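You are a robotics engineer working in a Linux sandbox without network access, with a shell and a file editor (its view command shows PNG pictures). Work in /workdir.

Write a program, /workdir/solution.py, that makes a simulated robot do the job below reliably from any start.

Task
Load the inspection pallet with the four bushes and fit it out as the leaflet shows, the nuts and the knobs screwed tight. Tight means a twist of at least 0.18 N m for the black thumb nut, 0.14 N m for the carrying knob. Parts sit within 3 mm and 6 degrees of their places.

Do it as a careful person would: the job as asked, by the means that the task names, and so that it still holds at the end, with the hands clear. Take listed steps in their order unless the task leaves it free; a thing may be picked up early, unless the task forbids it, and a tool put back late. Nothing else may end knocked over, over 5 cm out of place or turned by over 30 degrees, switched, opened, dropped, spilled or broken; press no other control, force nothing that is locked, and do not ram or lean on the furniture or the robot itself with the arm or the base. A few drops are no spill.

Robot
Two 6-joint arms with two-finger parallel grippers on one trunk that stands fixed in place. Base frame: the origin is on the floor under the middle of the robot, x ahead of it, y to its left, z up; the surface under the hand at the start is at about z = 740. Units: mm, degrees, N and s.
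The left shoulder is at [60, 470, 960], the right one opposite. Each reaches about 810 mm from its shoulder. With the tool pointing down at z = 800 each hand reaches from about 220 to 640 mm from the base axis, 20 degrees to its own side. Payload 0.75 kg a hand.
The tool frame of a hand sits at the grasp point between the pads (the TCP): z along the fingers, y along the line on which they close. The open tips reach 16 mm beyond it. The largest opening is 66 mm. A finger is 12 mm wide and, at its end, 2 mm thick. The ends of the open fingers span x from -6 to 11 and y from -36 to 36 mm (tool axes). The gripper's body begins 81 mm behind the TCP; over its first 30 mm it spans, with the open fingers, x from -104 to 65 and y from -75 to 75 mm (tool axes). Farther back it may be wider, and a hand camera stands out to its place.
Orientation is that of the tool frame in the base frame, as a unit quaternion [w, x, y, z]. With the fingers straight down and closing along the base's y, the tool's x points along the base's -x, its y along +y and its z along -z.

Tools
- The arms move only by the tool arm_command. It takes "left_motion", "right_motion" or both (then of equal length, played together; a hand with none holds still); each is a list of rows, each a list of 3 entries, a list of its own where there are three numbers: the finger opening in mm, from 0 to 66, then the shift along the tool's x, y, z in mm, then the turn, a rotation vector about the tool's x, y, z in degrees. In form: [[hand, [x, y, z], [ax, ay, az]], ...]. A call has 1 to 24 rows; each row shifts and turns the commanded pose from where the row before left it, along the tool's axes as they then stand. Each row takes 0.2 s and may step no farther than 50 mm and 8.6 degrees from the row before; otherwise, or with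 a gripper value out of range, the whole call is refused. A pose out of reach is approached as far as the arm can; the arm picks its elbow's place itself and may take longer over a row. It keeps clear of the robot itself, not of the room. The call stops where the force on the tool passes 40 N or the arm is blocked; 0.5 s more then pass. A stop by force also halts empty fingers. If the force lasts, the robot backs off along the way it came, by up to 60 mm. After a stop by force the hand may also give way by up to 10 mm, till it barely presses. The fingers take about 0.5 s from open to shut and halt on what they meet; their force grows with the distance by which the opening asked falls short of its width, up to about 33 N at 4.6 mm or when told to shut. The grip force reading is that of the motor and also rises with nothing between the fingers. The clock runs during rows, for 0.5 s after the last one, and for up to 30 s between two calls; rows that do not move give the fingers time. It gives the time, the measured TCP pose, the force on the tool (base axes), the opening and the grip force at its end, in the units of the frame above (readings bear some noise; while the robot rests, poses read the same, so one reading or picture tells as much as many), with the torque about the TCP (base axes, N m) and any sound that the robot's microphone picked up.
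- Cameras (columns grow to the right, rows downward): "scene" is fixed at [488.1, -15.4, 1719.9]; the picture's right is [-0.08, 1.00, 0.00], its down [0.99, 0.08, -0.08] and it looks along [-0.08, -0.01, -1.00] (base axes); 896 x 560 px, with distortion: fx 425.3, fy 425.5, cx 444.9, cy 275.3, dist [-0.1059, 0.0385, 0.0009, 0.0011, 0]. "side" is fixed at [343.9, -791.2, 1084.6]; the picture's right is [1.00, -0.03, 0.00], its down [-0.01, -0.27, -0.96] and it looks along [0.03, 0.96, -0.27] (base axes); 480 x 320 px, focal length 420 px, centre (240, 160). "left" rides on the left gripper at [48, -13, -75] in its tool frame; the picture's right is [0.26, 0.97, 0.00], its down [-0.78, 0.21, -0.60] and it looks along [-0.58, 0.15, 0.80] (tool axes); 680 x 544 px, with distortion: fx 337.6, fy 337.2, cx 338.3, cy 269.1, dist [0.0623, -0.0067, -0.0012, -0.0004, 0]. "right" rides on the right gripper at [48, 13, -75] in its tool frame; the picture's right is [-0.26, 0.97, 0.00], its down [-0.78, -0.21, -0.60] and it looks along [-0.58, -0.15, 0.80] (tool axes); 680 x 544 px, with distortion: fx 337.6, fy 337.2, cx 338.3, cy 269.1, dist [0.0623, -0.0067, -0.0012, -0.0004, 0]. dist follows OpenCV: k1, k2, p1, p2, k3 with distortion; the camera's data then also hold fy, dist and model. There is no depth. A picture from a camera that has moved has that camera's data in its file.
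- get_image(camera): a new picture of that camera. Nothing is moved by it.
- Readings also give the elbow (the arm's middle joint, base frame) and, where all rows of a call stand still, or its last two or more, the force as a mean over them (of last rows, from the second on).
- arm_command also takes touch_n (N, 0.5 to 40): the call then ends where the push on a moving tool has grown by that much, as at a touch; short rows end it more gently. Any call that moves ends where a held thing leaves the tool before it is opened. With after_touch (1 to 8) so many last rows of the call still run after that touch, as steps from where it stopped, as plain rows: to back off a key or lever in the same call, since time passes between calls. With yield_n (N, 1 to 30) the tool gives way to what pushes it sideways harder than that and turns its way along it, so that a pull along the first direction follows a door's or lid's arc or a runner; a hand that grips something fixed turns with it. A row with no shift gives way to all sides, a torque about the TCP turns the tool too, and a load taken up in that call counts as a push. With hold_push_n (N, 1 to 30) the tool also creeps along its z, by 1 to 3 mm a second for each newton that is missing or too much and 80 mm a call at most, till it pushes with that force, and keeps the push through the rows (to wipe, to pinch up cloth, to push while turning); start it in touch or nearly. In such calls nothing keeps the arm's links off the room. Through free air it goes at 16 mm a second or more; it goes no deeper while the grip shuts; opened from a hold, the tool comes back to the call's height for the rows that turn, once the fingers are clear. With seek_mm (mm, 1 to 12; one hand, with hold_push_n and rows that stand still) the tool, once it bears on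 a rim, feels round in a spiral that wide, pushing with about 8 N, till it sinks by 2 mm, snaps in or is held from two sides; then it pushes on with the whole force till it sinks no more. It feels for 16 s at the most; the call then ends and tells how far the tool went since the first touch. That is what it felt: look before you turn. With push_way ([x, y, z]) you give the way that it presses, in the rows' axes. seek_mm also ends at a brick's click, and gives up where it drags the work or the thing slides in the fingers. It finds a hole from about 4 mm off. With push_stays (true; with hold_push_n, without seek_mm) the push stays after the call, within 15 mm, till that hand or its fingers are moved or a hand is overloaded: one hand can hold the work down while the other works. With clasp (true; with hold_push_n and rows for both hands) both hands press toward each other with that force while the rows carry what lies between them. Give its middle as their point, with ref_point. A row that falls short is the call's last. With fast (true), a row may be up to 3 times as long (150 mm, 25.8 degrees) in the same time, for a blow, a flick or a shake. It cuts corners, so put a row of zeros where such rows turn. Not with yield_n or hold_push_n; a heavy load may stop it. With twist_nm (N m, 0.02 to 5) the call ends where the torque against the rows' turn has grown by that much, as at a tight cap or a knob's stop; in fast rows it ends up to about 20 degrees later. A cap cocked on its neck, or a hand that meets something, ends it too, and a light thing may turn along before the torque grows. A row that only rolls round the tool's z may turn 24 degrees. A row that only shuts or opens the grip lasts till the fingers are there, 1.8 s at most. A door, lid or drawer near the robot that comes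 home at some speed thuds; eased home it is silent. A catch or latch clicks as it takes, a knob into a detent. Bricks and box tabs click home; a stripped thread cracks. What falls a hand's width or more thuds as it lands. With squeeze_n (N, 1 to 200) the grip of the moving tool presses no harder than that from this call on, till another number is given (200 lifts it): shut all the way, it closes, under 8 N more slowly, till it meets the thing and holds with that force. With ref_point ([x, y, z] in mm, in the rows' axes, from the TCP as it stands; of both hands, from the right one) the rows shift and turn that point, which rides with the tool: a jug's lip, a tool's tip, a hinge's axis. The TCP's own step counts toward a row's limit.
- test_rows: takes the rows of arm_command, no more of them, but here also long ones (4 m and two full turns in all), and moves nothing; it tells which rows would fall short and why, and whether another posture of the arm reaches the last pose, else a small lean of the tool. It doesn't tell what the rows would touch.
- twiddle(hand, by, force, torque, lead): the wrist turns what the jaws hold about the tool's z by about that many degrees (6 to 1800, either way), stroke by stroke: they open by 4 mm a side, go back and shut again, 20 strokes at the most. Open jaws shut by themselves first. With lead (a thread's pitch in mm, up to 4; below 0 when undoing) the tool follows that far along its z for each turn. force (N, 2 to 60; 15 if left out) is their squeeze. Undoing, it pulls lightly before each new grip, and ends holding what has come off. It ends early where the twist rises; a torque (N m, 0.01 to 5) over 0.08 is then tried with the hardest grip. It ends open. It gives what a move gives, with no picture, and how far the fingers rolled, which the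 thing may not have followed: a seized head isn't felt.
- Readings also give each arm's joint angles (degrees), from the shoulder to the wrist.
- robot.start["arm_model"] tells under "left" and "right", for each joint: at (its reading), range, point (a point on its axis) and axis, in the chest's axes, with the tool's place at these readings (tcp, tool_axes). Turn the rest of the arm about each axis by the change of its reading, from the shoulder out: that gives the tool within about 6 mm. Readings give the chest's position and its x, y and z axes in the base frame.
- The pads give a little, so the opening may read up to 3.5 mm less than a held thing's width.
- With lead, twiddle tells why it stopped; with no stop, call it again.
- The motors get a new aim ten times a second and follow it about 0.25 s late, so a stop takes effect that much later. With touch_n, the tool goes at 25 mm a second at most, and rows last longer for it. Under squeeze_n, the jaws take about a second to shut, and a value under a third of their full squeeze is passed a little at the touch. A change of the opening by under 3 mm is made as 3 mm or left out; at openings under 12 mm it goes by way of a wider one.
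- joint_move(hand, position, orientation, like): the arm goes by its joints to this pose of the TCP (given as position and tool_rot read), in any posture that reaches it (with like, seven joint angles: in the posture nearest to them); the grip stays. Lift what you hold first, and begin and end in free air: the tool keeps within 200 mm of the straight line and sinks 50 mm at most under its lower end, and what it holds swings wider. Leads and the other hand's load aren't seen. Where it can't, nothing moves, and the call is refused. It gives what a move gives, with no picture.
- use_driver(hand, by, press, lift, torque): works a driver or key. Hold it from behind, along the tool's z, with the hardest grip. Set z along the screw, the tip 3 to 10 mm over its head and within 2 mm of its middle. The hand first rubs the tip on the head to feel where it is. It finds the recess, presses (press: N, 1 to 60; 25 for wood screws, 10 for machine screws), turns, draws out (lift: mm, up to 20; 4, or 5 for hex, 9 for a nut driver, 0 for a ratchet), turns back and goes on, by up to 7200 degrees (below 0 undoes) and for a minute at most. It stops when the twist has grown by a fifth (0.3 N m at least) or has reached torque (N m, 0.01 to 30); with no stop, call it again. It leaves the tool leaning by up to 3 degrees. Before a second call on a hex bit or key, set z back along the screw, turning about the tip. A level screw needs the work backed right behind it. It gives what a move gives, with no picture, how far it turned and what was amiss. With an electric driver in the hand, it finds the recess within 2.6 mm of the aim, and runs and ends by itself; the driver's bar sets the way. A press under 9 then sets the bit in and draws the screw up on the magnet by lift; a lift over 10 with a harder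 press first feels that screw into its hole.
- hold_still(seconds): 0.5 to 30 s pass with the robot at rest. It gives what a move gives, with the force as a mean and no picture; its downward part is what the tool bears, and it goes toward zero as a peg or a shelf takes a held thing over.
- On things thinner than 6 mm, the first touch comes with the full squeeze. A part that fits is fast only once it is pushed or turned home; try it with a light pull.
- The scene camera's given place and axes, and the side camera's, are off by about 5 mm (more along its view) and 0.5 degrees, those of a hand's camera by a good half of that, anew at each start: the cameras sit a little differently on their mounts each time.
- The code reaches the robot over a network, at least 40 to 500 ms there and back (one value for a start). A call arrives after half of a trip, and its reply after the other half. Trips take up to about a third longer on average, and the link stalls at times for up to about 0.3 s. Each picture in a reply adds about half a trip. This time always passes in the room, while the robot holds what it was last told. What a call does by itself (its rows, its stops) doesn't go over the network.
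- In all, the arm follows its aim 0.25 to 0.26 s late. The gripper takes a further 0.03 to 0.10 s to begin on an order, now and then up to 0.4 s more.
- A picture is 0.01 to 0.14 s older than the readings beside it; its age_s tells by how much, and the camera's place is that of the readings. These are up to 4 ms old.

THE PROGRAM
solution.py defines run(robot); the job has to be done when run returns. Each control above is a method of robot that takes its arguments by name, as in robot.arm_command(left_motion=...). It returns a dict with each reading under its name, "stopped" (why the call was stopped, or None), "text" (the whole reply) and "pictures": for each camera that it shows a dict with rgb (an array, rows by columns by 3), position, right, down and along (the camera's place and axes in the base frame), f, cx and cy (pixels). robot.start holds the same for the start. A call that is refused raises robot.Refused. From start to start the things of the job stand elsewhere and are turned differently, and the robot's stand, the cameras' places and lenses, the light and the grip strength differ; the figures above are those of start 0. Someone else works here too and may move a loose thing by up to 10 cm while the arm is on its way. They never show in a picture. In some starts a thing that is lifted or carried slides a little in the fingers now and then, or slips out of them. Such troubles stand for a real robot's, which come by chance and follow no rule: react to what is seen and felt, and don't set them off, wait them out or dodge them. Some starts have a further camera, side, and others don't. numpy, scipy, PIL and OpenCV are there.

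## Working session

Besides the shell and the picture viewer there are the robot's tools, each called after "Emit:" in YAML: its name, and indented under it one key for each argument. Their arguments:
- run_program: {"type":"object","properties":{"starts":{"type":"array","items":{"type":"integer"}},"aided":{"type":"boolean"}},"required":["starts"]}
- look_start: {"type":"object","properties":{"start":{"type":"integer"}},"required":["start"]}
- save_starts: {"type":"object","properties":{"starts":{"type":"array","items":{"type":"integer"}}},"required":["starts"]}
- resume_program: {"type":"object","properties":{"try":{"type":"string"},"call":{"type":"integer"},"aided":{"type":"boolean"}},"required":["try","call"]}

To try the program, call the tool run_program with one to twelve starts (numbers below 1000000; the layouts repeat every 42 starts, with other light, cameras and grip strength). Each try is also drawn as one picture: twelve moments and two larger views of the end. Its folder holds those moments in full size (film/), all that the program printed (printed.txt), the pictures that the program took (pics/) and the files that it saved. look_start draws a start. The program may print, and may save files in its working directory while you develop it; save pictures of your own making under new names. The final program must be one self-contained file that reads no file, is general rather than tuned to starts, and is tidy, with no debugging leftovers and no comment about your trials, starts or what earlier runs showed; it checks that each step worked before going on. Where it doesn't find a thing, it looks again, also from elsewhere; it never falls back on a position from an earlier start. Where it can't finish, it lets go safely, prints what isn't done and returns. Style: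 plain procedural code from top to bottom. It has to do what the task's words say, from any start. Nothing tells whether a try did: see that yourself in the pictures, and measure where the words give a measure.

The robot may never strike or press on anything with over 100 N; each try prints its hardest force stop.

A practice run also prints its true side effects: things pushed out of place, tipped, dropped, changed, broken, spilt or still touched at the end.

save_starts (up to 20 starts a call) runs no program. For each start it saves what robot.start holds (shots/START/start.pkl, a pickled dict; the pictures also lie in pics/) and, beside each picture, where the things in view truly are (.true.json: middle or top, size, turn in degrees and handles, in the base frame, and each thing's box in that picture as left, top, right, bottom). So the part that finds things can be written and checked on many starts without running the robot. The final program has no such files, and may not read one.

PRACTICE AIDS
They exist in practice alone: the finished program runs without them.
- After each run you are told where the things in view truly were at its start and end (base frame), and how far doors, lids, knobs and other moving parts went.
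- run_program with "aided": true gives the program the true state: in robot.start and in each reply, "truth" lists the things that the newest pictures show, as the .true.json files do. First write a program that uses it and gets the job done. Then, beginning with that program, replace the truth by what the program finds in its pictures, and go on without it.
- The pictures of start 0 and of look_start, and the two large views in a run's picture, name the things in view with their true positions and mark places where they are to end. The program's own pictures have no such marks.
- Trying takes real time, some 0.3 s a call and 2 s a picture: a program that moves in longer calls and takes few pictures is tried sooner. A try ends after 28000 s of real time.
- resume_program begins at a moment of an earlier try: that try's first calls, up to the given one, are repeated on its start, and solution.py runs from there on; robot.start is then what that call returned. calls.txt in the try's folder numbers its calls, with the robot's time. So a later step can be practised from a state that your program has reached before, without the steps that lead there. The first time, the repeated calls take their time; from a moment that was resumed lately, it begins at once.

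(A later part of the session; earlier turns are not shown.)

```bash
cd /workdir; cat src/00_head.py src/10_geometry.py src/30_bench.py
```

```text
"""Load the inspection pallet: mandrels, bushes, clamps, nuts, knobs and datum balls."""
from itertools import product

import cv2
import numpy as np
from numpy.linalg import inv, norm
from scipy.optimize import linear_sum_assignment
from scipy.spatial.transform import Rotation

# The robot (mm, degrees).
HANDS = ("left", "right")
SHOULDER = {"left": np.array([60.0, 470.0, 960.0]), "right": np.array([60.0, -470.0, 960.0])}
LINK, ELBOW, WRIST = 300.0, 59.55, 199.7
LEAST_JOINTS = np.array([-175, -100, 20, -175, -100, -175])
# Each joint: how far it trails its command for friction, how far it droops, how quickly it takes up its lead against
# friction, by what part of a row it lags behind the quickest joint, and its stiffness in N m a degree.
FRICTION = np.array([0.2, 0.95, 0.45, 0.28, 0.32, 0.18])
DROOP = np.array([0, 1.2, 0.2, 0, 0.2, 0])
EAGERNESS = np.array([6, 6, 2, 3, 2, 3])
LAG = np.array([0.3, 0, 0.03, 0.06, 0.47, 0.2])
STIFFNESS = np.radians([43, 265, 227, 78, 37, 10.4])
# In the tool frame: the finger tips, the point between them that is set on a part's axis, and their corner when shut.
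TIP_Z, PINCH, CORNER = 15.5, np.array([3.0, 0, 12]), np.array([7.5, 0, 15.5])
# Sections through a finger: z, least x, greatest x, inner and outer y beyond half the opening.
FINGER = np.array([(TIP_Z, -1.9, 8, 0, 2), (-30, -18.3, 17.2, 4.6, 22), (-45, -27, 26, 6, 30), (-66, -22, 22, 8, 40)])

# The pallet, in its own frame: x along it, z = 0 on its top.
TABLE, DECK = 740.0, 761.0
MANDREL_HOLES = [(-42, 36), (42, 36), (-42, -36), (42, -36)]
BALL_HOLES = [(-100, 52), (-100, -52), (100, -52)]
LONG_STUDS = [(-42, 0), (42, 0)]
SHORT_STUDS = [(-100, 0), (100, 0)]
STUDS = [(x, y, 52) for x, y in LONG_STUDS] + [(x, y, 10) for x, y in SHORT_STUDS]
PALLET, RACK = (236, 140), (200, 92)
TRANSIT = 885.0
LEANS = range(0, 56, 4)

# The parts in the leaflet's order. level: height of the seat over the pallet; entry: how far over its seat a part meets
# its hole or stud; foot, top: heights on the part; grips: height, heading on the part, width and how unwelcome it is.
PARTS = {
    "mandrel": {"seats": MANDREL_HOLES, "level": 0, "entry": 12, "foot": -12, "top": 21, "grips": [(5.3, 0, 28, 0)]},
    "bush": {"seats": MANDREL_HOLES, "level": 8, "entry": 13, "foot": 0, "top": 22, "grips": [(14, 0, 44, 0)]},
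    "clamp": {"seats": LONG_STUDS, "level": 30, "entry": 22, "foot": 0, "top": 10,
              "grips": [(5.5, 0, 18, 0), (5.5, 90, 50, 9)]},
    "nut": {"seats": LONG_STUDS, "level": 40, "entry": 12, "foot": 0, "top": 14, "grips": [(8.5, 0, 26, 0)]},
    "knob": {"seats": SHORT_STUDS, "level": 0, "entry": 10, "foot": 0, "top": 40, "grips": [(32, 0, 28, 0)]},
    "ball": {"seats": BALL_HOLES, "level": 0, "entry": 12, "foot": -12, "top": 34,
             "grips": [(7, 0, 14, 0), (22.7, 0, 13, 25)]},
}
# Threaded parts: how far over the seat the thread takes, its pitch, and the twist that makes them tight (N m).
THREADS = {"nut": {"start": 6.0, "pitch": 1.0, "tight": 0.18}, "knob": {"start": 7.5, "pitch": 1.25, "tight": 0.14}}
FIRST_TURN = 40
# The tilts at which a part that has fallen can come to rest.
RESTS = {"mandrel": (51, 90, 117, 180), "bush": (90,), "clamp": (90,), "nut": (90, 180), "knob": (77, 90, 180), "ball": (90,)}

# Colour channels in which an edge is sought, as weights of red, green and blue.
LIGHT = np.array([1, 1, 1]) / 3
BLUE, RED, YELLOW = np.array([-1, 0, 1]), np.array([1, -1, 0]), np.array([0.5, 0.5, -1])

# Round parts as (radius, height) from their seat upwards.
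SPHERE = [(7 * np.sin(a), 27 - 7 * np.cos(a)) for a in np.radians(np.arange(24, 181, 12))]
PROFILE = {
    "mandrel": [(4, -12), (5, -11), (5, -0.01), (14, 0), (14, 8), (9.75, 8.01), (9.75, 17), (7.3, 21.3)],
    "ball": [(3, -12), (4, -11), (4, -0.01), (7, 0), (7, 12), (2.5, 17), (2.5, 20.4)] + SPHERE,
    "bush": [(22, 0), (22, 22)],
    "nut": [(7, 0), (7, 3.99), (13, 4), (13, 14)],
    "knob": [(8, 0), (8, 24), (14, 26), (14, 37), (11, 40)],
}
BALL_R, BALL_Z = 7.0, 27.0
BORE = {"clamp": 3.75, "bush": 10.2, "nut": 3.4}

# A part from above: colour, least and greatest area, width, height of the middle of what shows.
LOOKS = {
    "mandrel": ("blue", 300, 1200, 29, 10),
    "bush": ("white", 1000, 2400, 44, 21),
    "clamp": ("red", 350, 1500, 20, 8),
    "nut": ("dark", 300, 1000, 26, 10),
    "knob": ("yellow", 350, 1400, 31, 30),
    "ball": ("white", 70, 400, 13, 26),
}


# ---------------------------------------------------------------- geometry

def turn(vector):
    """Rotation matrix of a rotation vector in degrees."""
    return cv2.Rodrigues(np.radians(np.asarray(vector, float)))[0]


def turn_of(matrix):
    """Rotation vector, in degrees, of a rotation matrix."""
    return Rotation.from_matrix(matrix).as_rotvec(degrees=True)


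def frame(position=(0, 0, 0), axes=np.eye(3)):
    pose = np.eye(4)
    pose[:3, :3], pose[:3, 3] = axes, position
    return pose


def upright(x, y, z, yaw=0.0):
    return frame((x, y, z), turn((0, 0, yaw)))


def carry(pose, points):
    return np.asarray(points, float) @ pose[:3, :3].T + pose[:3, 3]


def shifted(pose, by):
    return frame(by) @ pose


def raised(pose, by):
    return shifted(pose, (0, 0, by))


def twist(change, pivot):
    """The motion that turns about the pivot by change[3:] and shifts by change[:3]."""
    axes = turn(change[3:])
    return frame(pivot - axes @ pivot + change[:3], axes)


def twist_of(motion, pivot):
    return np.r_[carry(motion, pivot) - pivot, turn_of(motion[:3, :3])]


def heading(vector):
    return np.degrees(np.arctan2(vector[1], vector[0]))


def wrapped(angle, period=360.0):
    return (angle + period / 2) % period - period / 2


def tilt_of(pose):
    return np.degrees(np.arccos(np.clip(pose[2, 2], -1, 1)))


def fallen(pose):
    return tilt_of(pose) > 20


def tipped(yaw, tilt):
    """Axes that are turned to this heading and then tipped about their own x."""
    return turn((0, 0, yaw)) @ turn((tilt, 0, 0))


def ring(count):
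    angle = (np.arange(count) + 0.5) * 2 * np.pi / count
    return np.stack([np.cos(angle), np.sin(angle), 0 * angle], 1)


def tool_axes(yaw, lean):
    """Fingers down, leaning away from the camera's side towards the heading yaw."""
    return turn((0, 0, yaw)) @ turn((0, 180 - lean, 0))


def wrist_of(hand, pose):
    return pose[:3, 3] - WRIST * pose[:3, 2] - SHOULDER[hand]


def joints_of(hand, pose):
    wrist = wrist_of(hand, pose)
    upper, kink = np.hypot(LINK, ELBOW), np.arctan2(ELBOW, LINK)
    bend = np.arccos(np.clip((wrist @ wrist - upper ** 2 - LINK ** 2) / (2 * upper * LINK), -1, 0.995))
    lift = np.arctan2(norm(wrist[:2]), wrist[2]) - np.arctan2(LINK * np.sin(bend), upper + LINK * np.cos(bend))
    q = np.r_[heading(wrist), np.degrees([lift - kink, bend + kink])]
    m = (turn((0, 0, q[0])) @ turn((0, q[1] + q[2], 0))).T @ pose[:3, :3]
    return np.r_[q, np.degrees([np.arctan2(m[1, 2], m[0, 2]), np.arccos(np.clip(m[2, 2], -1, 1)),
                                np.arctan2(m[2, 1], -m[2, 0])])]


def pose_of(hand, q):
    axes = turn((0, 0, q[0])) @ turn((0, q[1], 0))
    position = SHOULDER[hand] + axes @ (ELBOW, 0, LINK)
    axes = axes @ turn((0, q[2], 0))
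    position = position + axes[:, 2] * LINK
    axes = axes @ turn((0, 0, q[3])) @ turn((0, q[4], 0))
    return frame(position + axes[:, 2] * WRIST, axes @ turn((0, 0, q[5])))


# ---------------------------------------------------------------- finding things on the bench

CELL, PLAN_Z = 2.0, 755.0
GRID = np.stack(np.meshgrid(np.arange(160, 960, CELL), np.arange(-800, 600, CELL), [PLAN_Z], indexing="ij"), -1)[:, :, 0]


def cells_of(points):
    """Column and row of points in the plan of the bench."""
    return (np.asarray(points, float)[..., 1::-1] - GRID[0, 0, 1::-1]) / CELL


def disc(radius):
    return cv2.getStructuringElement(cv2.MORPH_ELLIPSE, (2 * int(round(radius / CELL)) + 1,) * 2)


def morph(mask, operation, radius):
    return cv2.morphologyEx(mask.astype(np.uint8), operation, disc(radius)) > 0


def at_height(view, cell, height):
    """The point at this height that the plan shows in the cell."""
    eye = view["pose"][:3, 3]
    point = GRID[0, 0] + (CELL * cell[1], CELL * cell[0], 0)
    return eye + (point - eye) * (height - eye[2]) / (PLAN_Z - eye[2])


def colour_plan(view):
    """The bench from above, sorted into masks by colour; colours are judged against the green bench top."""
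    pixels = project(view, GRID)
    seen = morph(sample(view["hidden"], pixels, 255) == 0, cv2.MORPH_ERODE, 4)
    level = np.log(sample(view["rgb"], pixels) + 8)
    tint = cv2.blur(level @ (-0.5, 1, -0.5), (3, 3))
    tint -= np.percentile(cv2.medianBlur(tint.astype(np.float32), 5)[seen], 88)
    bench = morph(seen & (np.abs(tint) < 0.02), cv2.MORPH_OPEN, 8)
    for _ in range(2):
        sums = cv2.resize(np.dstack([level, np.ones_like(tint)]) * bench[..., None], None, fx=0.25, fy=0.25,
                          interpolation=cv2.INTER_AREA)
        sums = cv2.GaussianBlur(sums, (0, 0), 5) + 0.05 * cv2.GaussianBlur(sums, (0, 0), 15) + 1e-3 * sums.mean((0, 1))
        excess = level - cv2.resize(sums[..., :3] / (sums[..., 3:] + 1e-12), tint.shape[::-1])
        bench = morph(seen & (np.abs(tint) < 0.025) & (np.abs(excess[..., 1] + 0.1) < 0.3), cv2.MORPH_OPEN, 4)
    red = seen & (excess @ RED > 0.5)
    blue = seen & (excess @ BLUE > 0.35)
    yellow = seen & (excess @ YELLOW > 0.3) & (tint > 0.03)
    plain = seen & ~red & ~blue & ~yellow
    return {"bench": bench, "seen": seen, "shade": excess.mean(2) * seen, "red": red, "blue": blue, "yellow": yellow,
            "white": plain & (excess[..., 0] > 0.2), "dark": plain & (tint + 0.04 * excess[..., 1] < -0.05) & (excess[..., 1] < 0)}


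def outline_mask(contour):
    return cv2.fillPoly(np.zeros(GRID.shape[:2], np.uint8), [np.round(contour).astype(np.int32)], 1) > 0


def contours_of(mask):
    return cv2.findContours(mask.astype(np.uint8), cv2.RETR_EXTERNAL, cv2.CHAIN_APPROX_NONE)[0]


def slab_mask(pose, size, margin=0.0):
    return outline_mask(cells_of(carry(pose, (np.r_[size, 0] / 2 + margin) * np.sign(ring(4)))))


def bench_top(plan):
    """The bench with all that stands on it."""
    wide = [c for c in contours_of(morph(plan["bench"], cv2.MORPH_CLOSE, 14)) if cv2.contourArea(c) * CELL ** 2 > 30000]
    return outline_mask(cv2.convexHull(np.vstack(wide))) if wide else plan["bench"]


def find_slab(view, plan, size, matter):
    """The pose of a plate of this size that has bench top round it, and how well it matches (up to 1)."""
    inside = cv2.blur(matter.astype(np.float32) - plan["bench"], (3, 3))
    outside = cv2.blur(plan["bench"].astype(np.float32), (3, 3))
    box = (np.array(size) / CELL).astype(int) | 1
    best = (-1.0, None)
    for angle in np.arange(-90, 90, 1.5):
        warp = cv2.getRotationMatrix2D(np.array(inside.shape[::-1]) / 2, angle, 1) + [(0, 0, 0), (0, 0, 150)]
        within, around = (cv2.warpAffine(image, warp, (700, 700)) for image in (inside, outside))
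        band = (cv2.boxFilter(around, -1, box + 10, normalize=False)
                - cv2.boxFilter(around, -1, box, normalize=False)) / ((box + 10).prod() - box.prod())
        _, score, _, cell = cv2.minMaxLoc(0.65 * cv2.blur(within, box) + 0.35 * band)
        if score > best[0]:
            middle = at_height(view, cv2.invertAffineTransform(warp) @ (*cell, 1), (TABLE + DECK) / 2)
            best = score, upright(middle[0], middle[1], DECK, -90 - angle)
    return best[1], best[0]


def find_boards(matter):
    """The outlines of large things, such as the leaflet."""
    return [cv2.convexHull(c)[:, 0] for c in contours_of(morph(morph(matter, cv2.MORPH_CLOSE, 2), cv2.MORPH_OPEN, 34))
            if cv2.contourArea(c) * CELL ** 2 > 9000]


def foot_of(view, outline):
    """The side of an outline that faces the robot: a pose at its middle, x pointing inwards, and its width."""
    corners = np.array([at_height(view, c, TABLE) for c in cv2.approxPolyDP(outline, 2, True)[:, 0]])
    best = (-np.inf,)
    for one, other in zip(corners, np.roll(corners, 1, 0)):
        inwards = np.cross((0, 0, 1), other - one)
        inwards *= np.sign(inwards @ (corners.mean(0) - one))
        if inwards[0] > best[0]:
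            best = inwards[0], upright(*(one + other) / 2, heading(inwards)), norm(inwards) + 60
    return best[1:]


def find_parts(view, plan, barred, on_slab, on_rack):
    """Blobs that have the colour and about the size of a part, each with its kind, its pose and a measure of doubt."""
    found = []
    for kind, (colour, least, most, width, height) in LOOKS.items():
        mask = plan[colour] & ~barred & ~(on_slab & (colour == "dark"))
        if colour in ("white", "dark"):
            filled = cv2.drawContours(np.zeros(mask.shape, np.uint8),
                                      [c for c in contours_of(mask) if len(c) < 200], -1, 1, -1) > 0
            mask = morph(mask | filled, cv2.MORPH_OPEN, 8 if kind == "bush" else 4)
        for contour in contours_of(mask):
            moments = cv2.moments(contour)
            area = (moments["m00"] + len(contour) / 2) * CELL ** 2
            sides = (np.sort(cv2.minAreaRect(contour)[1]) + 1) * CELL
            if not (0.6 * least < area < 1.3 * most and 0.4 * width < sides[0] < width + 9 and sides[1] < 70):
                continue
            cell = np.array([moments["m10"], moments["m01"]]) / moments["m00"]
            yaw = 90 - np.degrees(0.5 * np.arctan2(2 * moments["mu11"], moments["mu20"] - moments["mu02"]))

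            def around(image, radius):
                return sample(image.astype(np.float32), (cell + ring(24)[:, :2] * radius / CELL)[None])[0]

            doubt = min(abs(sides[0] - width) / 8 + (not least < area < most), 1.2)
            doubt += 1 - around(plan["bench"] | on_slab, sides[1] / 2 + 9).mean()
            if kind == "bush" and sides[0] > 0.75 * width:
                doubt += 2 * np.clip(0.3 - around(plan["shade"], 16).min() + around(plan["shade"], 5).max(), 0, 1)
            if kind == "ball" and not around(on_rack, 0).any():
                doubt += 1.2
            if kind == "nut" and around(plan["bench"], 22).mean() < 0.4:
                continue
            ground = DECK - 0.5 if around(on_slab, 0).any() else TABLE
            x, y, _ = at_height(view, cell, ground + height)
            found.append({"kind": kind, "pose": upright(x, y, ground, yaw), "doubt": doubt, "cell": cell})
    return found
```

```bash
cd /workdir; cat src/40_motion.py src/50_tracking.py
```

```text
# ---------------------------------------------------------------- moving the arms

class Trouble(Exception):
    """A step did not work."""


def reading(arm, name):
    return np.array(arm["reply"][arm["name"] + "_" + name], float)


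def read_pose(arm):
    return frame(reading(arm, "position"), Rotation.from_quat(np.roll(reading(arm, "tool_rot"), -1)).as_matrix())


def take_reply(arm, reply):
    """Keep the readings; the joint angles are refined by the finer reading of the tool's position."""
    arm["reply"] = reply
    joints = np.delete(reading(arm, "joint angles"), 2)
    if arm["name"] == "left":
        joints *= (-1, 1, 1, -1, 1, -1)
    position = pose_of(arm["name"], joints)[:3, 3]
    slopes = np.stack([(pose_of(arm["name"], joints + 0.01 * e)[:3, 3] - position) / 0.01 for e in np.eye(6)], 1)
    arm["joints"] = joints + np.linalg.pinv(slopes) @ (reading(arm, "position") - position)


def true_pose(arm, joints=None):
    """Where the tool is, once the errors that the pictures have shown are added to the readings."""
    joints = arm["joints"] if joints is None else joints
    return shifted(pose_of(arm["name"], joints + arm["errors"][:6]), arm["errors"][6:])


def joints_for(arm, pose):
    return joints_of(arm["name"], shifted(pose, -arm["errors"][6:])) - arm["errors"][:6]


def joint_slopes(arm, joints, pivot):
    """The tool's twist about the pivot for a degree of each joint."""
    back = inv(true_pose(arm, joints))
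    return np.stack([twist_of(true_pose(arm, joints + 0.01 * e) @ back, pivot) / 0.01 for e in np.eye(6)], 1)


def working_point(arm):
    """The foot of the held part, or else the point between the finger tips."""
    return carry(true_pose(arm), arm["point"])


def miss_of(arm, goal):
    return carry(goal, arm["point"]) - working_point(arm)


def lose_aim(arm):
    """At the start and after a stop, the commanded pose is known only roughly."""
    arm["aim"], arm["astray"] = pose_of(arm["name"], arm["joints"] - arm["droop"]), True


def play(arm, aims, **limit):
    """Command the arm through these joint angles. Tells whether a limit on the twist ended the move."""
    rows, poses = [], [arm["aim"]]
    for joints in aims:
        begin = poses[-1]
        whole = twist_of(inv(begin) @ pose_of(arm["name"], joints), np.zeros(3))
        count = int(max(norm(whole[:3]) / 45, norm(whole[3:]) / 8.4)) + 1
        for k in range(count):
            poses.append(begin @ twist(whole * (k + 1) / count, np.zeros(3)))
            step = twist_of(inv(poses[-2]) @ poses[-1], np.zeros(3)).round(5)
            rows.append([float(arm["opening"]), step[:3].tolist(), step[3:].tolist()])
    for first in range(0, len(rows), 24):
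        take_reply(arm, arm["robot"].arm_command(**{arm["name"] + "_motion": rows[first:first + 24]}, **limit))
        arm["aim"], stopped = poses[min(first + 24, len(rows))], arm["reply"]["stopped"]
        if stopped or "out of reach" in arm["reply"]["text"]:
            lose_aim(arm)
        if stopped and "torque grew" in stopped:
            return True
        if stopped:
            raise Trouble(stopped.split(";")[0])
    return False


def renew_aim(arm):
    """In free air, set the commanded pose anew."""
    try:
        take_reply(arm, arm["robot"].joint_move(
            hand=arm["name"], position=arm["aim"][:3, 3].tolist(), like=reading(arm, "joint angles").tolist(),
            orientation=np.roll(Rotation.from_matrix(arm["aim"][:3, :3]).as_quat(), 1).tolist()))
        arm["astray"] = False
    except arm["robot"].Refused:
        pass


def set_grip(arm, opening):
    arm["opening"] = float(min(opening, 66))
    play(arm, [joints_of(arm["name"], arm["aim"])] * 2)


def line_to(arm, goal, step):
    """Joint angles along the straight way to the goal."""
    begin = true_pose(arm)
    whole = twist_of(goal @ inv(begin), begin[:3, 3])
    count = int(max(norm(whole[:3]), 4 * norm(whole[3:])) / step) + 1
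    return [joints_for(arm, twist(whole * (k + 1) / count, begin[:3, 3]) @ begin) for k in range(count)]


def aims_for(arm, path):
    """The commands that take the arm through these joint angles, each joint led against its friction and its lag."""
    steps = np.diff(np.vstack([arm["joints"], path, path[-1]]), axis=0)
    lead, aims = np.zeros(6), []
    for joints, step, next_step in zip(path, steps, steps[1:]):
        lead = np.clip(lead + EAGERNESS * step, -arm["friction"], arm["friction"])
        aims.append(joints + lead + LAG * next_step - arm["droop"])
    return aims


def follow(arm, path, learn=True, push=0.0):
    """Go through the joint angles and take the lead off at the end.

    In free air, where the arm ends shows its droop and friction; in touch, it can be made to push down (N).
    """
    path = np.maximum(path, LEAST_JOINTS)
    aims, rest = aims_for(arm, path), path[-1] - arm["droop"]
    levers = np.degrees(joint_slopes(arm, arm["joints"], working_point(arm))[2]) / 1000
    play(arm, np.array(aims + [aims[-1], rest]) - push * levers / STIFFNESS)
    if learn and reading(arm, "ft_force")[2] < 2.5:
        excess = np.clip(arm["joints"] - path[-1], -0.8, 0.8)
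        arm["droop"] = np.clip(arm["droop"] + 0.22 * excess, DROOP - 1.2, DROOP + 1.2)
        arm["friction"] = np.clip(arm["friction"] - 0.1 * excess * (aims[-1] - rest) / arm["friction"],
                                  0.4 * FRICTION, FRICTION + 0.6)


def steer(arm, goal, step=5.0):
    """Go straight to the goal through free air."""
    follow(arm, line_to(arm, goal, step))


def fine_joints(arm, shift):
    """Joint angles that shift the working point a little without the shoulder, which sticks too hard for that."""
    slopes = joint_slopes(arm, arm["joints"], working_point(arm)) * (1, 0, 1, 1, 1, 1)
    slopes[3:] *= 0.2
    return arm["joints"] + np.linalg.pinv(slopes)[:, :3] @ shift


def settle(arm, goal, across, height=2.0):
    """Shift the working point through free air until it is this close to where the goal puts it."""
    for _ in range(8):
        miss = miss_of(arm, goal)
        if norm(miss[:2]) < across and abs(miss[2]) < height:
            break
        if norm(miss) > 9:
            steer(arm, goal)
        else:
            follow(arm, [fine_joints(arm, miss)])
        across, height = 1.1 * across, 1.1 * height


def rise(arm, height):
    """Lift the tool to this height, drawing it in where the arm would be stretched straight."""
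    pose = true_pose(arm)
    if pose[2, 3] < height - 8:
        steer(arm, raised(pose, height - pose[2, 3]), 15)


def travel(arm, goal, height=TRANSIT, learn=True):
    """Up, across and down to the goal. The wrist goes straight and its joints turn evenly."""
    rise(arm, height)
    if arm["astray"]:
        renew_aim(arm)
    name, begin = arm["name"], arm["joints"]
    end = np.maximum(joints_for(arm, raised(goal, max(height - goal[2, 3], 0))), LEAST_JOINTS)
    ends = [pose_of(name, begin), pose_of(name, end)]
    count = int(max(norm(ends[1][:3, 3] - ends[0][:3, 3]) / 25, norm(end - begin) / 7)) + 2
    path = []
    for share in np.sin(np.linspace(0, np.pi / 2, count + 1)[1:]) ** 2:
        wrist = (1 - share) * wrist_of(name, ends[0]) + share * wrist_of(name, ends[1])
        joints = begin + share * (end - begin)
        for _ in range(3):
            joints[:3] = joints_of(name, frame(SHOULDER[name] + wrist + (0, 0, WRIST)))[:3]
            wrist[2] += (1 - share) * ends[0][2, 3] + share * ends[1][2, 3] - pose_of(name, joints)[2, 3]
        path.append(joints)
    path += [joints_for(arm, raised(goal, above))
             for above in np.arange(0, max(height - goal[2, 3], 0) ** 0.67, 2.5)[::-1] ** 1.5]
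    follow(arm, path, learn)


def park(arm):
    side = np.sign(SHOULDER[arm["name"]][1])
    goal = frame(SHOULDER[arm["name"]] + (200, 180 * side, 10), tool_axes(42 * side, 0))
    if norm(goal[:3, 3] - true_pose(arm)[:3, 3]) > 40:
        travel(arm, goal, TRANSIT + 20, False)


# ---------------------------------------------------------------- keeping track of the work

def new_job(robot):
    """All that is known of the arms and the work.

    "errors" holds each arm's joint errors and shift and, last, the pallet's x, y and turn; "spread" is their covariance.
    """
    job = {"robot": robot, "errors": np.zeros(21), "spread": np.diag(([1.5] * 6 + [7, 7, 2]) * 2 + [1, 1, 1]) ** 2.0,
           "loose": [], "fitted": [], "boards": [], "rack": None, "arms": [], "misses": []}
    job["open"] = [{"kind": kind, "place": upright(x, y, part["level"], 90), "entry": part["entry"], "turned": 0.0}
                   for kind, part in PARTS.items() for x, y in part["seats"]]
    for first, name in zip((0, 9), HANDS):
        arm = {"robot": robot, "name": name, "first": first, "errors": job["errors"][first:first + 9],
               "opening": 66.0, "held": None, "point": PINCH, "droop": DROOP.copy(), "friction": FRICTION.copy(),
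               "looked": np.zeros(6), "mount_share": 0.5, "sighted": False}
        take_reply(arm, robot.start)
        lose_aim(arm)
        arm["given_mount"] = arm["mount"] = inv(read_pose(arm)) @ view_of(robot.start["pictures"][name])["pose"]
        find_mount(arm, robot.start["pictures"][name])
        job["arms"].append(arm)
    return job


def pallet_pose(job):
    x, y, yaw = job["errors"][18:]
    return upright(x, y, DECK, yaw)


def seat_pose(job, seat):
    return pallet_pose(job) @ seat["place"]


def open_seats(job, kind):
    return [seat for seat in job["open"] if seat["kind"] == kind]


def find_mount(arm, picture):
    """Find how the camera sits on the hand from where the fingers show."""
    view = view_of(picture, arm["given_mount"])
    view["rgb"] = np.minimum(view["rgb"], 110)
    fit = best_fit(view, lambda _eye: finger_edges(reading(arm, "opening")), np.eye(4), view["pose"][:3, 3],
                   np.diag([3, 3, 3, 0.3, 0.3, 0.3]) ** 2, view["hidden"], 40, 0.9, (16, 10, 6, 4, 2.5, 2, 2))
    if fit["share"] > arm["mount_share"]:
        arm["mount"], arm["mount_share"] = inv(fit["pose"]) @ arm["given_mount"], fit["share"]


def hand_view(arm):
    """A new picture from the hand's camera, with the fingers marked as hiding the rest."""
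    picture = arm["robot"].get_image(camera=arm["name"])["pictures"][arm["name"]]
    if arm["mount_share"] < 0.9 and arm["held"] is None:
        find_mount(arm, picture)
    view = view_of(picture)
    view["joints"] = joints_of(arm["name"], view["pose"] @ inv(arm["given_mount"]))
    view["pose"] = arm["mount"]
    for side in (1, -1):
        points = finger_points(reading(arm, "opening"), side)
        blot(view["hidden"], view, points[points[:, 2] > -31], 3)
        blot(view["hidden"], view, points[points[:, 2] < -28], 3)
    view["pose"] = true_pose(arm, view["joints"]) @ arm["mount"]
    return view


def track_pallet(job, arm, view, tries=15):
    """Fit the pallet in a hand's picture and learn the arm's errors from it. Tells whether the fit held."""
    hidden, pallet, own = view["hidden"].copy(), pallet_pose(job), slice(arm["first"], arm["first"] + 9)
    for seat in job["fitted"]:
        blot(hidden, view, carry(seat_pose(job, seat), part_points(seat["kind"], 0)), 5)
    if arm["held"]:
        blot(hidden, view, carry(true_pose(arm, view["joints"]) @ arm["held"]["pose"], part_points(arm["held"]["kind"])), 4)
    gone = np.abs(wrapped(view["joints"] - arm["looked"])) @ (1, 1, 0.5, 0.3, 0.5, 0.1)
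    growth = np.zeros(21)
    growth[own] = min(0.15 + gone / 40, 1) * np.array([0.1, 0.2, 0.2, 0.3, 0.3, 0.3, 1, 1, 1])
    growth[18:] = 0.5, 0.5, 0.25
    known = job["spread"] + np.diag(growth ** 2)
    slopes = np.zeros((6, 21))
    slopes[:, own] = -np.hstack([joint_slopes(arm, view["joints"], pallet[:3, 3]), np.eye(6, 3)])
    slopes[(0, 1, 5), (18, 19, 20)] = 1
    best = None
    for nudged in (0, 4):
        known = known + np.diag([0] * 18 + [nudged, nudged, nudged / 2]) ** 2
        spread = slopes @ known @ slopes.T + 1e-4 * np.eye(6)
        fit = best_fit(view, pallet_edges, pallet, pallet[:3, 3], spread, hidden, tries + 8 * nudged, 0.8)
        sound = fit["hits"] >= 22 and fit["share"] >= np.interp(fit["hits"], (25, 60), (0.78, 0.55)) + 0.02 * nudged
        if sound and (best is None or fit["hits"] > 1.15 * best[0]["hits"]):
            best = fit, known, spread
        if sound and fit["share"] >= 0.8:
            break
    if best is None:
        return False
    fit, known, spread = best
    gain = known @ slopes.T @ inv(spread)
    job["errors"] += gain @ fit["change"]
    job["spread"] = known + gain @ (fit["spread"] - spread) @ gain.T
    seen_from = inv(fit["pose"]) @ view["pose"]
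    for _ in range(2):
        rest = true_pose(arm, view["joints"]) @ arm["mount"] @ inv(pallet_pose(job) @ seen_from)
        job["errors"] += gain @ twist_of(rest, pallet[:3, 3])
    view["pose"], arm["looked"] = true_pose(arm, view["joints"]) @ arm["mount"], view["joints"]
    return True


def track_held(arm, view):
    """Measure how the held part sits in the fingers."""
    held = arm["held"]
    kind, in_hand = held["kind"], dict(view, pose=arm["mount"])
    hidden, expected, least = view["hidden"] * (kind == "nut"), held["pose"], 20
    for spread, tries, share in (((1.2, 0.5, 1.2, 1, 1.5, 1), 6, 0.45), ((4, 1, 4, 2, 14, 2), 50, 0.55)):
        fit = best_fit(in_hand, lambda eye: part_edges(kind, eye), expected, PINCH, np.diag(spread) ** 2.0,
                       hidden, tries, 0.8)
        if fit["hits"] >= least and fit["share"] >= share:
            held["pose"], least = fit["pose"], 1.2 * fit["hits"]
        if fit["share"] >= 0.68:
            break
    arm["point"] = carry(held["pose"], (0, 0, PARTS[kind]["foot"]))


def track_part(view, part, across, tries):
    """Fit a part near where it is thought to rest. Gives how well it shows there, or 0 if it is not found."""
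    kind, lying = part["kind"], fallen(part["pose"])
    middle = np.array([0, 0, 0.6 * PARTS[kind]["top"]])
    spread = [across, across, 0.4 * across + 0.5, 0.4, 0.4, across if kind == "clamp" else 0.1]
    if lying:
        spread[3:] = 2, 2, 1.5 * across
    fit = best_fit(view, lambda eye: part_edges(kind, eye, -99 * lying), part["pose"], carry(part["pose"], middle),
                   np.diag(spread) ** 2.0, view["hidden"], tries, 0.85)
    if fit["hits"] < 30 or fit["share"] < 0.62:
        return 0
    tilt = tilt_of(fit["pose"]) * lying
    axes = tipped(heading(fit["pose"][:, 2]) + 90 if 0 < tilt < 160 else heading(fit["pose"][:, 0]), tilt)
    part["pose"] = frame(carry(fit["pose"], middle) - axes @ middle, axes)
    return fit["hits"] * fit["share"] ** 3


def resting(kind, spot, yaw, tilt):
    """The pose of a part that lies over this spot."""
    points = part_points(kind) @ tipped(yaw, tilt).T
    return frame(spot - np.r_[(points.max(0) + points.min(0))[:2] / 2, points[:, 2].min()], tipped(yaw, tilt))


def search_part(view, part):
    """Find a part that the survey showed; one that has strayed may rest in any way."""
    if not part.get("strayed") and (track_part(view, part, 6, 40) or track_part(view, part, 14, 150)):
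        return True
    kind, spot = part["kind"], part["pose"][:3, 3]
    guesses = [dict(part, pose=resting(kind, spot, yaw, tilt)) for tilt in RESTS[kind] for yaw in range(0, 360, 24)]
    merits = [track_part(view, guess, 8, 24) for guess in guesses]
    standing = track_part(view, part, 12, 150)
    if max(merits) > standing:
        part["pose"] = guesses[np.argmax(merits)]["pose"]
    part["strayed"] = False
    return max(merits) + standing > 0


def find_furniture(job, view):
    """Find the pallet, the rack and the leaflet in the picture from above."""
    plan = colour_plan(view)
    top = bench_top(plan)
    pallet, score = find_slab(view, plan, PALLET, plan["dark"] & top)
    if score < 0.6:
        raise Trouble("the pallet is not seen")
    labels = [sample(view["rgb"], project(view, carry(pallet, [[(x, side * y, 0) for x in range(-20, 21, 2)]
                                                              for y in range(56, 66)]))).mean() for side in (-1, 1)]
    place = np.r_[pallet[:2, 3], heading(pallet[:, 0]) + 180 * np.argmax(labels)]
    shift = wrapped(place - job["errors"][18:], np.array([1e4, 1e4, 180]))
    if job["rack"] is None:
        job["errors"][18:] = place
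    elif norm(shift * (1, 1, 2)) > 12:
        job["errors"][18:] += shift
        job["spread"][18:, 18:] += np.diag([5, 5, 2]) ** 2
        for arm in job["arms"]:
            arm["sighted"] = False
    on_pallet = slab_mask(pallet, PALLET, 4)
    job["rack"] = find_slab(view, plan, RACK, (plan["dark"] + 2.0 * plan["blue"]) * (top & ~on_pallet))[0]
    job["slabs"] = on_pallet | slab_mask(job["rack"], RACK, 4)
    outlines = find_boards(top & ~plan["bench"] & ~morph(job["slabs"], cv2.MORPH_DILATE, 8))
    job["boards"] = [foot_of(view, outline) for outline in outlines]
    job["barred"] = np.any([outline_mask(outline) for outline in outlines] + [~morph(top, cv2.MORPH_DILATE, 24)], 0)
    job["top"], job["free"] = top, morph(plan["bench"], cv2.MORPH_CLOSE, 10)
    return plan


def spot_parts(job, view):
    """All that may be a loose part in this picture."""
    for seat in job["fitted"]:
        blot(view["hidden"], view, carry(seat_pose(job, seat), part_points(seat["kind"], 0)), 1)
    return find_parts(view, colour_plan(view), job["barred"], job["slabs"], slab_mask(job["rack"], RACK, 4))


def count_near(part, others, reach):
    return sum(other["kind"] == part["kind"] and norm((other["pose"] - part["pose"])[:2, 3]) < reach for other in others)


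def choose_parts(job, found):
    """For each open seat, the likeliest of the parts found. What was there all along, or sought in vain, is doubtful."""
    def doubt(part):
        at_first = sample(job["clutter"], part["cell"][None, None])[0, 0] if "clutter" in job else 0
        return part["doubt"] + 2 * at_first + count_near(part, job["misses"], 12)

    chosen = [part for part in job["loose"] if "seat" in part]
    for part in sorted(found, key=doubt):
        if count_near(part, chosen, np.inf) < len(open_seats(job, part["kind"])) and not count_near(part, chosen, 24):
            chosen.append(dict(part, doubt=doubt(part), strayed=not count_near(part, job.get("first", [part]), 5)))
    job["loose"] = [part for part in chosen if part.get("doubt", 0) < 3.5]


def survey(job):
    """With both arms out of the way, find everything from above; if a part is missing, look with the hands as well."""
    for arm in job["arms"]:
        park(arm)
    view = view_of(job["robot"].get_image(camera="scene")["pictures"]["scene"])
    plan = find_furniture(job, view)
    found = spot_parts(job, view)
    choose_parts(job, found)
    for arm, y in product(job["arms"], (330, 90)):
        if len(job["loose"]) == len(job["open"]) or any(each["held"] for each in job["arms"]):
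            break
        use_arm(job, arm)
        travel(arm, frame((380, np.sign(SHOULDER[arm["name"]][1]) * y, 960), tool_axes(0, 0)))
        found += [dict(part, doubt=part["doubt"] + 0.5) for part in spot_parts(job, hand_view(arm))]
        choose_parts(job, found)
    taken = np.any([slab_mask(part["pose"], (76, 76)) for part in job["loose"]], 0)
    job["free"] |= taken & job["top"]
    if "first" not in job:
        job["first"] = [dict(part) for part in job["loose"]]
        clutter = np.where(job["slabs"], plan["white"], ~plan["bench"]) & ~taken
        job["clutter"] = morph(clutter, cv2.MORPH_DILATE, 2).astype(np.float32)


def sight_pallet(job, arm):
    """Look at the whole pallet with this hand, which shows the arm's errors."""
    towards = (pallet_pose(job)[:3, 3] - SHOULDER[arm["name"]]) * (1, 1, 0)
    hits = 0
    for back, height, yaw in ((25, 925, 0), (20, 890, 35), (20, 890, -35), (60, 950, 0)):
        spot = SHOULDER[arm["name"]] + towards / norm(towards) * min(norm(towards) - back, 555)
        travel(arm, frame((spot[0], spot[1], height), tool_axes(heading(towards) + yaw, 0)))
        hits += track_pallet(job, arm, hand_view(arm), 20 if hits else 120)
        if hits == 2:
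            arm["sighted"] = True
            return
    raise Trouble(f"the {arm['name']} hand does not see the pallet")


def use_arm(job, arm):
    """Get the other arm out of the way and this one's errors measured."""
    for other in job["arms"]:
        if other is not arm:
            park(other)
    if not arm["sighted"]:
        sight_pallet(job, arm)
```

```bash
cd /workdir; cat src/60_planning.py src/80_run.py
```

```text
# ---------------------------------------------------------------- choosing hand and grip

def relief_of(job, without):
    """The height of everything on the bench but one part, cell by cell, with a narrow and a wide margin."""
    relief = np.full(GRID.shape[:2], TABLE, np.float32)
    relief[slab_mask(pallet_pose(job), PALLET) | slab_mask(job["rack"], RACK)] = DECK
    shapes = [carry(pallet_pose(job), 4 * ring(8) + (x, y, height)) for x, y, height in STUDS]
    shapes += [carry(seat_pose(job, seat), part_points(seat["kind"])) for seat in job["fitted"] if seat is not without]
    shapes += [carry(part["pose"], part_points(part["kind"])) for part in job["loose"] if part is not without]
    for points in sorted(shapes, key=lambda p: p[:, 2].max()):
        cv2.fillConvexPoly(relief, cv2.convexHull(cells_of(points).round().astype(np.int32)), points[:, 2].max())
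    for foot, width in job["boards"]:
        local = carry(inv(foot), GRID)
        relief = np.maximum(relief, TABLE + np.clip(1.7 * local[..., 0], 0, 320) * (np.abs(local[..., 1]) < width / 2))
    return [cv2.dilate(relief.astype(np.float32), disc(margin)) for margin in (2, 8)]


def slant_of(axes):
    """How far the fingers point from straight down."""
    return 180 - tilt_of(axes)


def grip_pose(pose, height, yaw, lean):
    """The tool's pose on a part, by the heading and lean that it has once the part stands."""
    axes = turn(pose[:3, 0] * tilt_of(pose)) @ tool_axes(yaw, lean)
    return raised(frame(carry(pose, (0, 0, height)) - axes @ PINCH, axes), min(slant_of(axes) / 16, 2.4))


def hand_points(arm, width):
    """Points all over the underside of a hand whose fingers open and shut on this width, in the tool frame."""
    rail = [(x, y, z) for x, z in ((-38, -99), (-22, -79), (0, -79), (22, -79), (35, -99)) for y in range(-77, 78, 7)]
    housing = [(x, y, z) for x, z in ((-104, -95), (-85, -103), (-113, -115)) for y in range(-24, 25, 6)]
    camera = [arm["mount"][:3, 3] + (x, y, z) for x, z in ((-4, -6), (7, 4), (18, -8)) for y in range(-12, 13, 4)]
    fingers = [finger_points(opening, side) for opening in (width - 2, width + 12) for side in (1, -1)]
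    return np.vstack(fingers + [rail, housing, camera])


def pose_cost(arm, pose, points, reliefs):
    """How awkward a pose is for the arm, and how near the hand comes to other things there."""
    slant = slant_of(pose)
    if slant > 70:
        return np.inf
    _, lift, bend, swivel, pitch, roll = np.abs(joints_for(arm, pose))
    if lift > 67 or not 29 < bend < 150 or swivel > 100 or not 22 < pitch < 118 or roll > 150:
        return np.inf
    if joints_for(arm, raised(pose, 40))[2] < 24:
        return np.inf
    points = carry(pose, points)
    hard, soft = ((sample(relief, cells_of(points)[None])[0] - points[:, 2]).max() for relief in reliefs)
    return (max(56 - bend, 0) ** 2 / 25 + max(40 - bend, 0) + max(36 - pitch, 0) + (swivel + roll) / 20
            + 0.15 * slant + 0.015 * max(slant - 20, 0) ** 2
            + np.clip(25 * hard, 0, 100 + max(hard, 0)) + np.clip(2 * soft, 0, 10))


def cost_of(plan):
    return plan["cost"]


def plan_move(arm, kind, source, target, reliefs, sweep):
    """The easiest grip by which this arm takes a part from the source to the target and there turns it by sweep."""
    best = {"cost": np.inf}
    leans, swing = (range(-180, 180, 5), 150) if fallen(source) else (LEANS, 100)
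    for height, across, width, unwelcome in PARTS[kind]["grips"]:
        points = hand_points(arm, width)
        for lean in leans:
            cost, yaws = unwelcome, []
            for pose in (source, target):
                if cost >= best["cost"]:
                    break
                if kind == "clamp" or fallen(pose):
                    choices = heading(pose[:, 0]) + (across if kind == "clamp" else 90) + np.array([0, 180])
                else:
                    choices = heading(pose[:3, 3] - SHOULDER[arm["name"]]) + np.arange(swing, -swing - 1, -10)
                costs = [pose_cost(arm, grip_pose(pose, height, yaw, lean), points, reliefs) for yaw in choices]
                if pose is target:
                    costs = [max(costs[k:k + sweep // 10 + 1]) for k in range(len(costs) - sweep // 10)]
                cost += min(costs)
                yaws.append(choices[np.argmin(costs)])
            if cost < best["cost"]:
                best = {"cost": cost, "arm": arm, "lean": lean, "height": height, "width": width,
                        "take": yaws[0], "put": yaws[1]}
    return best


def easiest(job, part, seats, reliefs):
    """The easiest move of the part to one of these seats, by either arm."""
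    plans = [{"cost": np.inf, "seat": seats[0] if seats else None}]
    for arm, seat in product(job["arms"], seats):
        sweep = FIRST_TURN if part["kind"] in THREADS and seat["entry"] else 0
        plans.append(dict(plan_move(arm, part["kind"], part["pose"], seat_pose(job, seat), reliefs, sweep), seat=seat))
    return dict(min(plans, key=cost_of), part=part)


def by_way_of(job, part, stops, seats, reliefs, best):
    """The move to one of the stops, if going on from there to one of the seats is easier than the best plan so far."""
    for stop in stops:
        plan = easiest(job, part, [stop], reliefs)
        if plan["cost"] + 35 < best["cost"]:
            onward = easiest(job, dict(part, pose=seat_pose(job, stop)), seats, reliefs)
            best = min(best, dict(plan, cost=plan["cost"] + 35 + onward["cost"], then=onward["seat"]), key=cost_of)
    return best


def bench_spots(job, hands, without=None):
    """Free spots on the bench that these hands reach well."""
    room = morph(job["free"] & (relief_of(job, without)[0] <= TABLE), cv2.MORPH_ERODE, 36)
    spots, chosen = GRID[room] * (1, 1, 0) + (0, 0, TABLE), []
    while len(spots) and len(chosen) < 3:
        chosen.append(spots[np.max([np.abs(norm(spots - SHOULDER[name], axis=1) - 450) for name in hands], 0).argmin()])
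        spots = spots[norm(spots - chosen[-1], axis=1) > 50]
    return chosen


def bench_stop(job, kind, pose):
    return {"kind": kind, "place": inv(pallet_pose(job)) @ pose, "entry": 0}


def plan_righting(job, part):
    """How to stand a fallen part up, or else to lay it so that this can be done."""
    kind, reliefs = part["kind"], relief_of(job, part)
    spots = [spot for name in HANDS for spot in bench_spots(job, [name], part)]
    stands = open_seats(job, kind) if PARTS[kind]["foot"] < 0 else [bench_stop(job, kind, upright(*spot)) for spot in spots]
    best = easiest(job, part, stands, reliefs)
    if best["cost"] > 95:
        lays = [bench_stop(job, kind, resting(kind, spot, yaw, RESTS[kind][0])) for spot in spots for yaw in range(0, 360, 60)]
        best = by_way_of(job, part, lays, stands, reliefs, best)
    return best


def plan_part(job, kind):
    """Which loose part goes to which seat next, by which hand and grip; or where it is set down for another grip."""
    pegged, seats = PARTS[kind]["foot"] < 0, open_seats(job, kind)
    parts = [part for part in job["loose"] if part["kind"] == kind]
    if not parts:
        raise Trouble(f"no loose {kind} is seen")
    for part in parts:
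        if fallen(part["pose"]):
            return plan_righting(job, part)
        if any(part.get("seat") is seat for seat in seats):
            return easiest(job, part, [part["seat"]], relief_of(job, part))
    parts = [(part, relief_of(job, part)) for part in [part for part in parts if part.get("strayed")] or parts]
    plans = [[easiest(job, part, [seat], reliefs) for part, reliefs in parts] for seat in seats]
    pairs = zip(*linear_sum_assignment([[min(plan["cost"], 150) for plan in row] for row in plans]))
    best = (max if pegged else min)((plans[row][column] for row, column in pairs), key=cost_of)
    if best["cost"] > 50:
        target = best["seat"]
        stops = [seat for seat in seats if seat is not target]
        if not pegged:
            stops = [bench_stop(job, kind, upright(*spot)) for spot in bench_spots(job, HANDS)]
        for part, reliefs in parts:
            best = by_way_of(job, part, stops, [target], reliefs, best)
    return best


def plan_strokes(job, seat):
    """The arm, the lean and the first and last heading of a long and easy stroke round a threaded part."""
    pose, reliefs = seat_pose(job, seat), relief_of(job, seat)
    height, _, width, _ = PARTS[seat["kind"]]["grips"][0]
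    rounds = []
    for arm, lean in product(job["arms"], LEANS):
        points = hand_points(arm, width + 2)
        yaws = heading(pose[:3, 3] - SHOULDER[arm["name"]]) + np.arange(150, -151, -5)
        rounds.append((arm, lean, yaws, [pose_cost(arm, grip_pose(pose, height, yaw, lean), points, reliefs) for yaw in yaws]))
    for limit, enough in ((24, 80), (32, 70), (42, 55), (54, 40), (70, 30), (99, 15)):
        best = {"cost": 0, "first": 0, "last": 0}
        for arm, lean, yaws, costs in rounds:
            total = 0
            for yaw, cost in zip(yaws, costs):
                if total >= 0:
                    total, first = 0, yaw
                total += cost - limit
                best = min(best, {"cost": total, "arm": arm, "lean": lean, "first": first, "last": yaw}, key=cost_of)
        if best["first"] - best["last"] >= enough:
            return dict(best, height=height)
    raise Trouble(f"there is no room to turn the {seat['kind']}")


def plan_deep_strokes(job, seat):
    """Short strokes on a nut with the fingers reaching down astride its clamp, which gives them a better hold."""
    pose, reliefs = seat_pose(job, seat), relief_of(job, seat)
    height, _, width, _ = PARTS["nut"]["grips"][0]
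    plans = []
    for arm, lean, middle in product(job["arms"], range(0, 40, 4), heading(pose[:, 0]) + np.array([0, 180])):
        ahead = heading(pose[:3, 3] - SHOULDER[arm["name"]])
        first, last = ahead + wrapped(middle - ahead) + (10, -10)
        cost = max(pose_cost(arm, grip_pose(pose, height, yaw, lean), hand_points(arm, width), reliefs) for yaw in (first, last))
        plans.append({"cost": cost, "arm": arm, "lean": lean, "first": first, "last": last, "height": -4.5 - lean / 16})
    return min(plans, key=cost_of)


# ---------------------------------------------------------------- the job

def fit_next(job):
    """Bring the next part to its seat, or to a stop on its way there."""
    kind = job["open"][0]["kind"]
    plan = next((arm["held"] for arm in job["arms"] if arm["held"]), None) or plan_part(job, kind)
    if plan["cost"] == np.inf:
        job["misses"].append(plan["part"])
        raise Trouble(f"a {kind} is out of reach")
    arm, seat = plan["arm"], plan["seat"]
    use_arm(job, arm)
    if not arm["held"]:
        take(job, plan)
    if not arm["held"]:
        return
    put(job, arm, seat, plan["put"])
    if rest_height(seat):
        start_thread(arm, seat)
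    part = leave(job, arm, seat)
    if "then" in plan or not seat["entry"]:
        job["loose"].append(dict(part, seat=plan.get("then")))
    elif not count_as_fitted(job, part):
        job["loose"].append(dict(part, seat=seat))


def slack(job):
    return [seat for seat in job["fitted"] if seat["kind"] in THREADS and not seat.get("tight")]


def take_stock(job):
    """Free the hands of what they should not grip, and find everything anew."""
    for arm in job["arms"]:
        if arm["opening"] == 0 and not (arm["held"] and grips(arm, arm["held"]["width"])):
            let_go(arm)
    survey(job)
    for arm in job["arms"]:
        if not arm["sighted"]:
            use_arm(job, arm)


def finish(job):
    """Set down whatever is still held and take the hands clear."""
    for arm in job["arms"]:
        if arm["held"] and grips(arm, arm["held"]["width"]):
            held = arm["held"]
            stops = [bench_stop(job, held["kind"], resting(held["kind"], spot, 0, 0))
                     for spot in bench_spots(job, [arm["name"]])] + [bench_stop(job, held["kind"], held["part"]["pose"])]
            put(job, arm, stops[0], heading(seat_pose(job, stops[0])[:3, 3] - SHOULDER[arm["name"]]))
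        if arm["opening"] == 0:
            let_go(arm)
        park(arm)


def run(robot):
    job = new_job(robot)
    sure, tries = False, 0
    while (job["open"] or slack(job)) and tries < 12:
        to_do = len(job["open"]), len(slack(job))
        try:
            if not sure:
                take_stock(job)
            sure = True
            if slack(job):
                screw_down(job, slack(job)[0])
            else:
                fit_next(job)
        except (Trouble, robot.Refused) as trouble:
            print(f"Trying again: {trouble}.")
            log('S TROUBLE', D['n'], trouble)  # DBG
            sure = False
        tries = tries + 1 if to_do == (len(job["open"]), len(slack(job))) else 0
    for _ in range(3):
        try:
            finish(job)
            break
        except (Trouble, robot.Refused) as trouble:
            print(f"While clearing the hands: {trouble}.")
    for seat in job["open"]:
        print(f"Not done: a {seat['kind']} is not fitted.")
    for seat in slack(job):
        print(f"Not done: a {seat['kind']} is not tight.")
```

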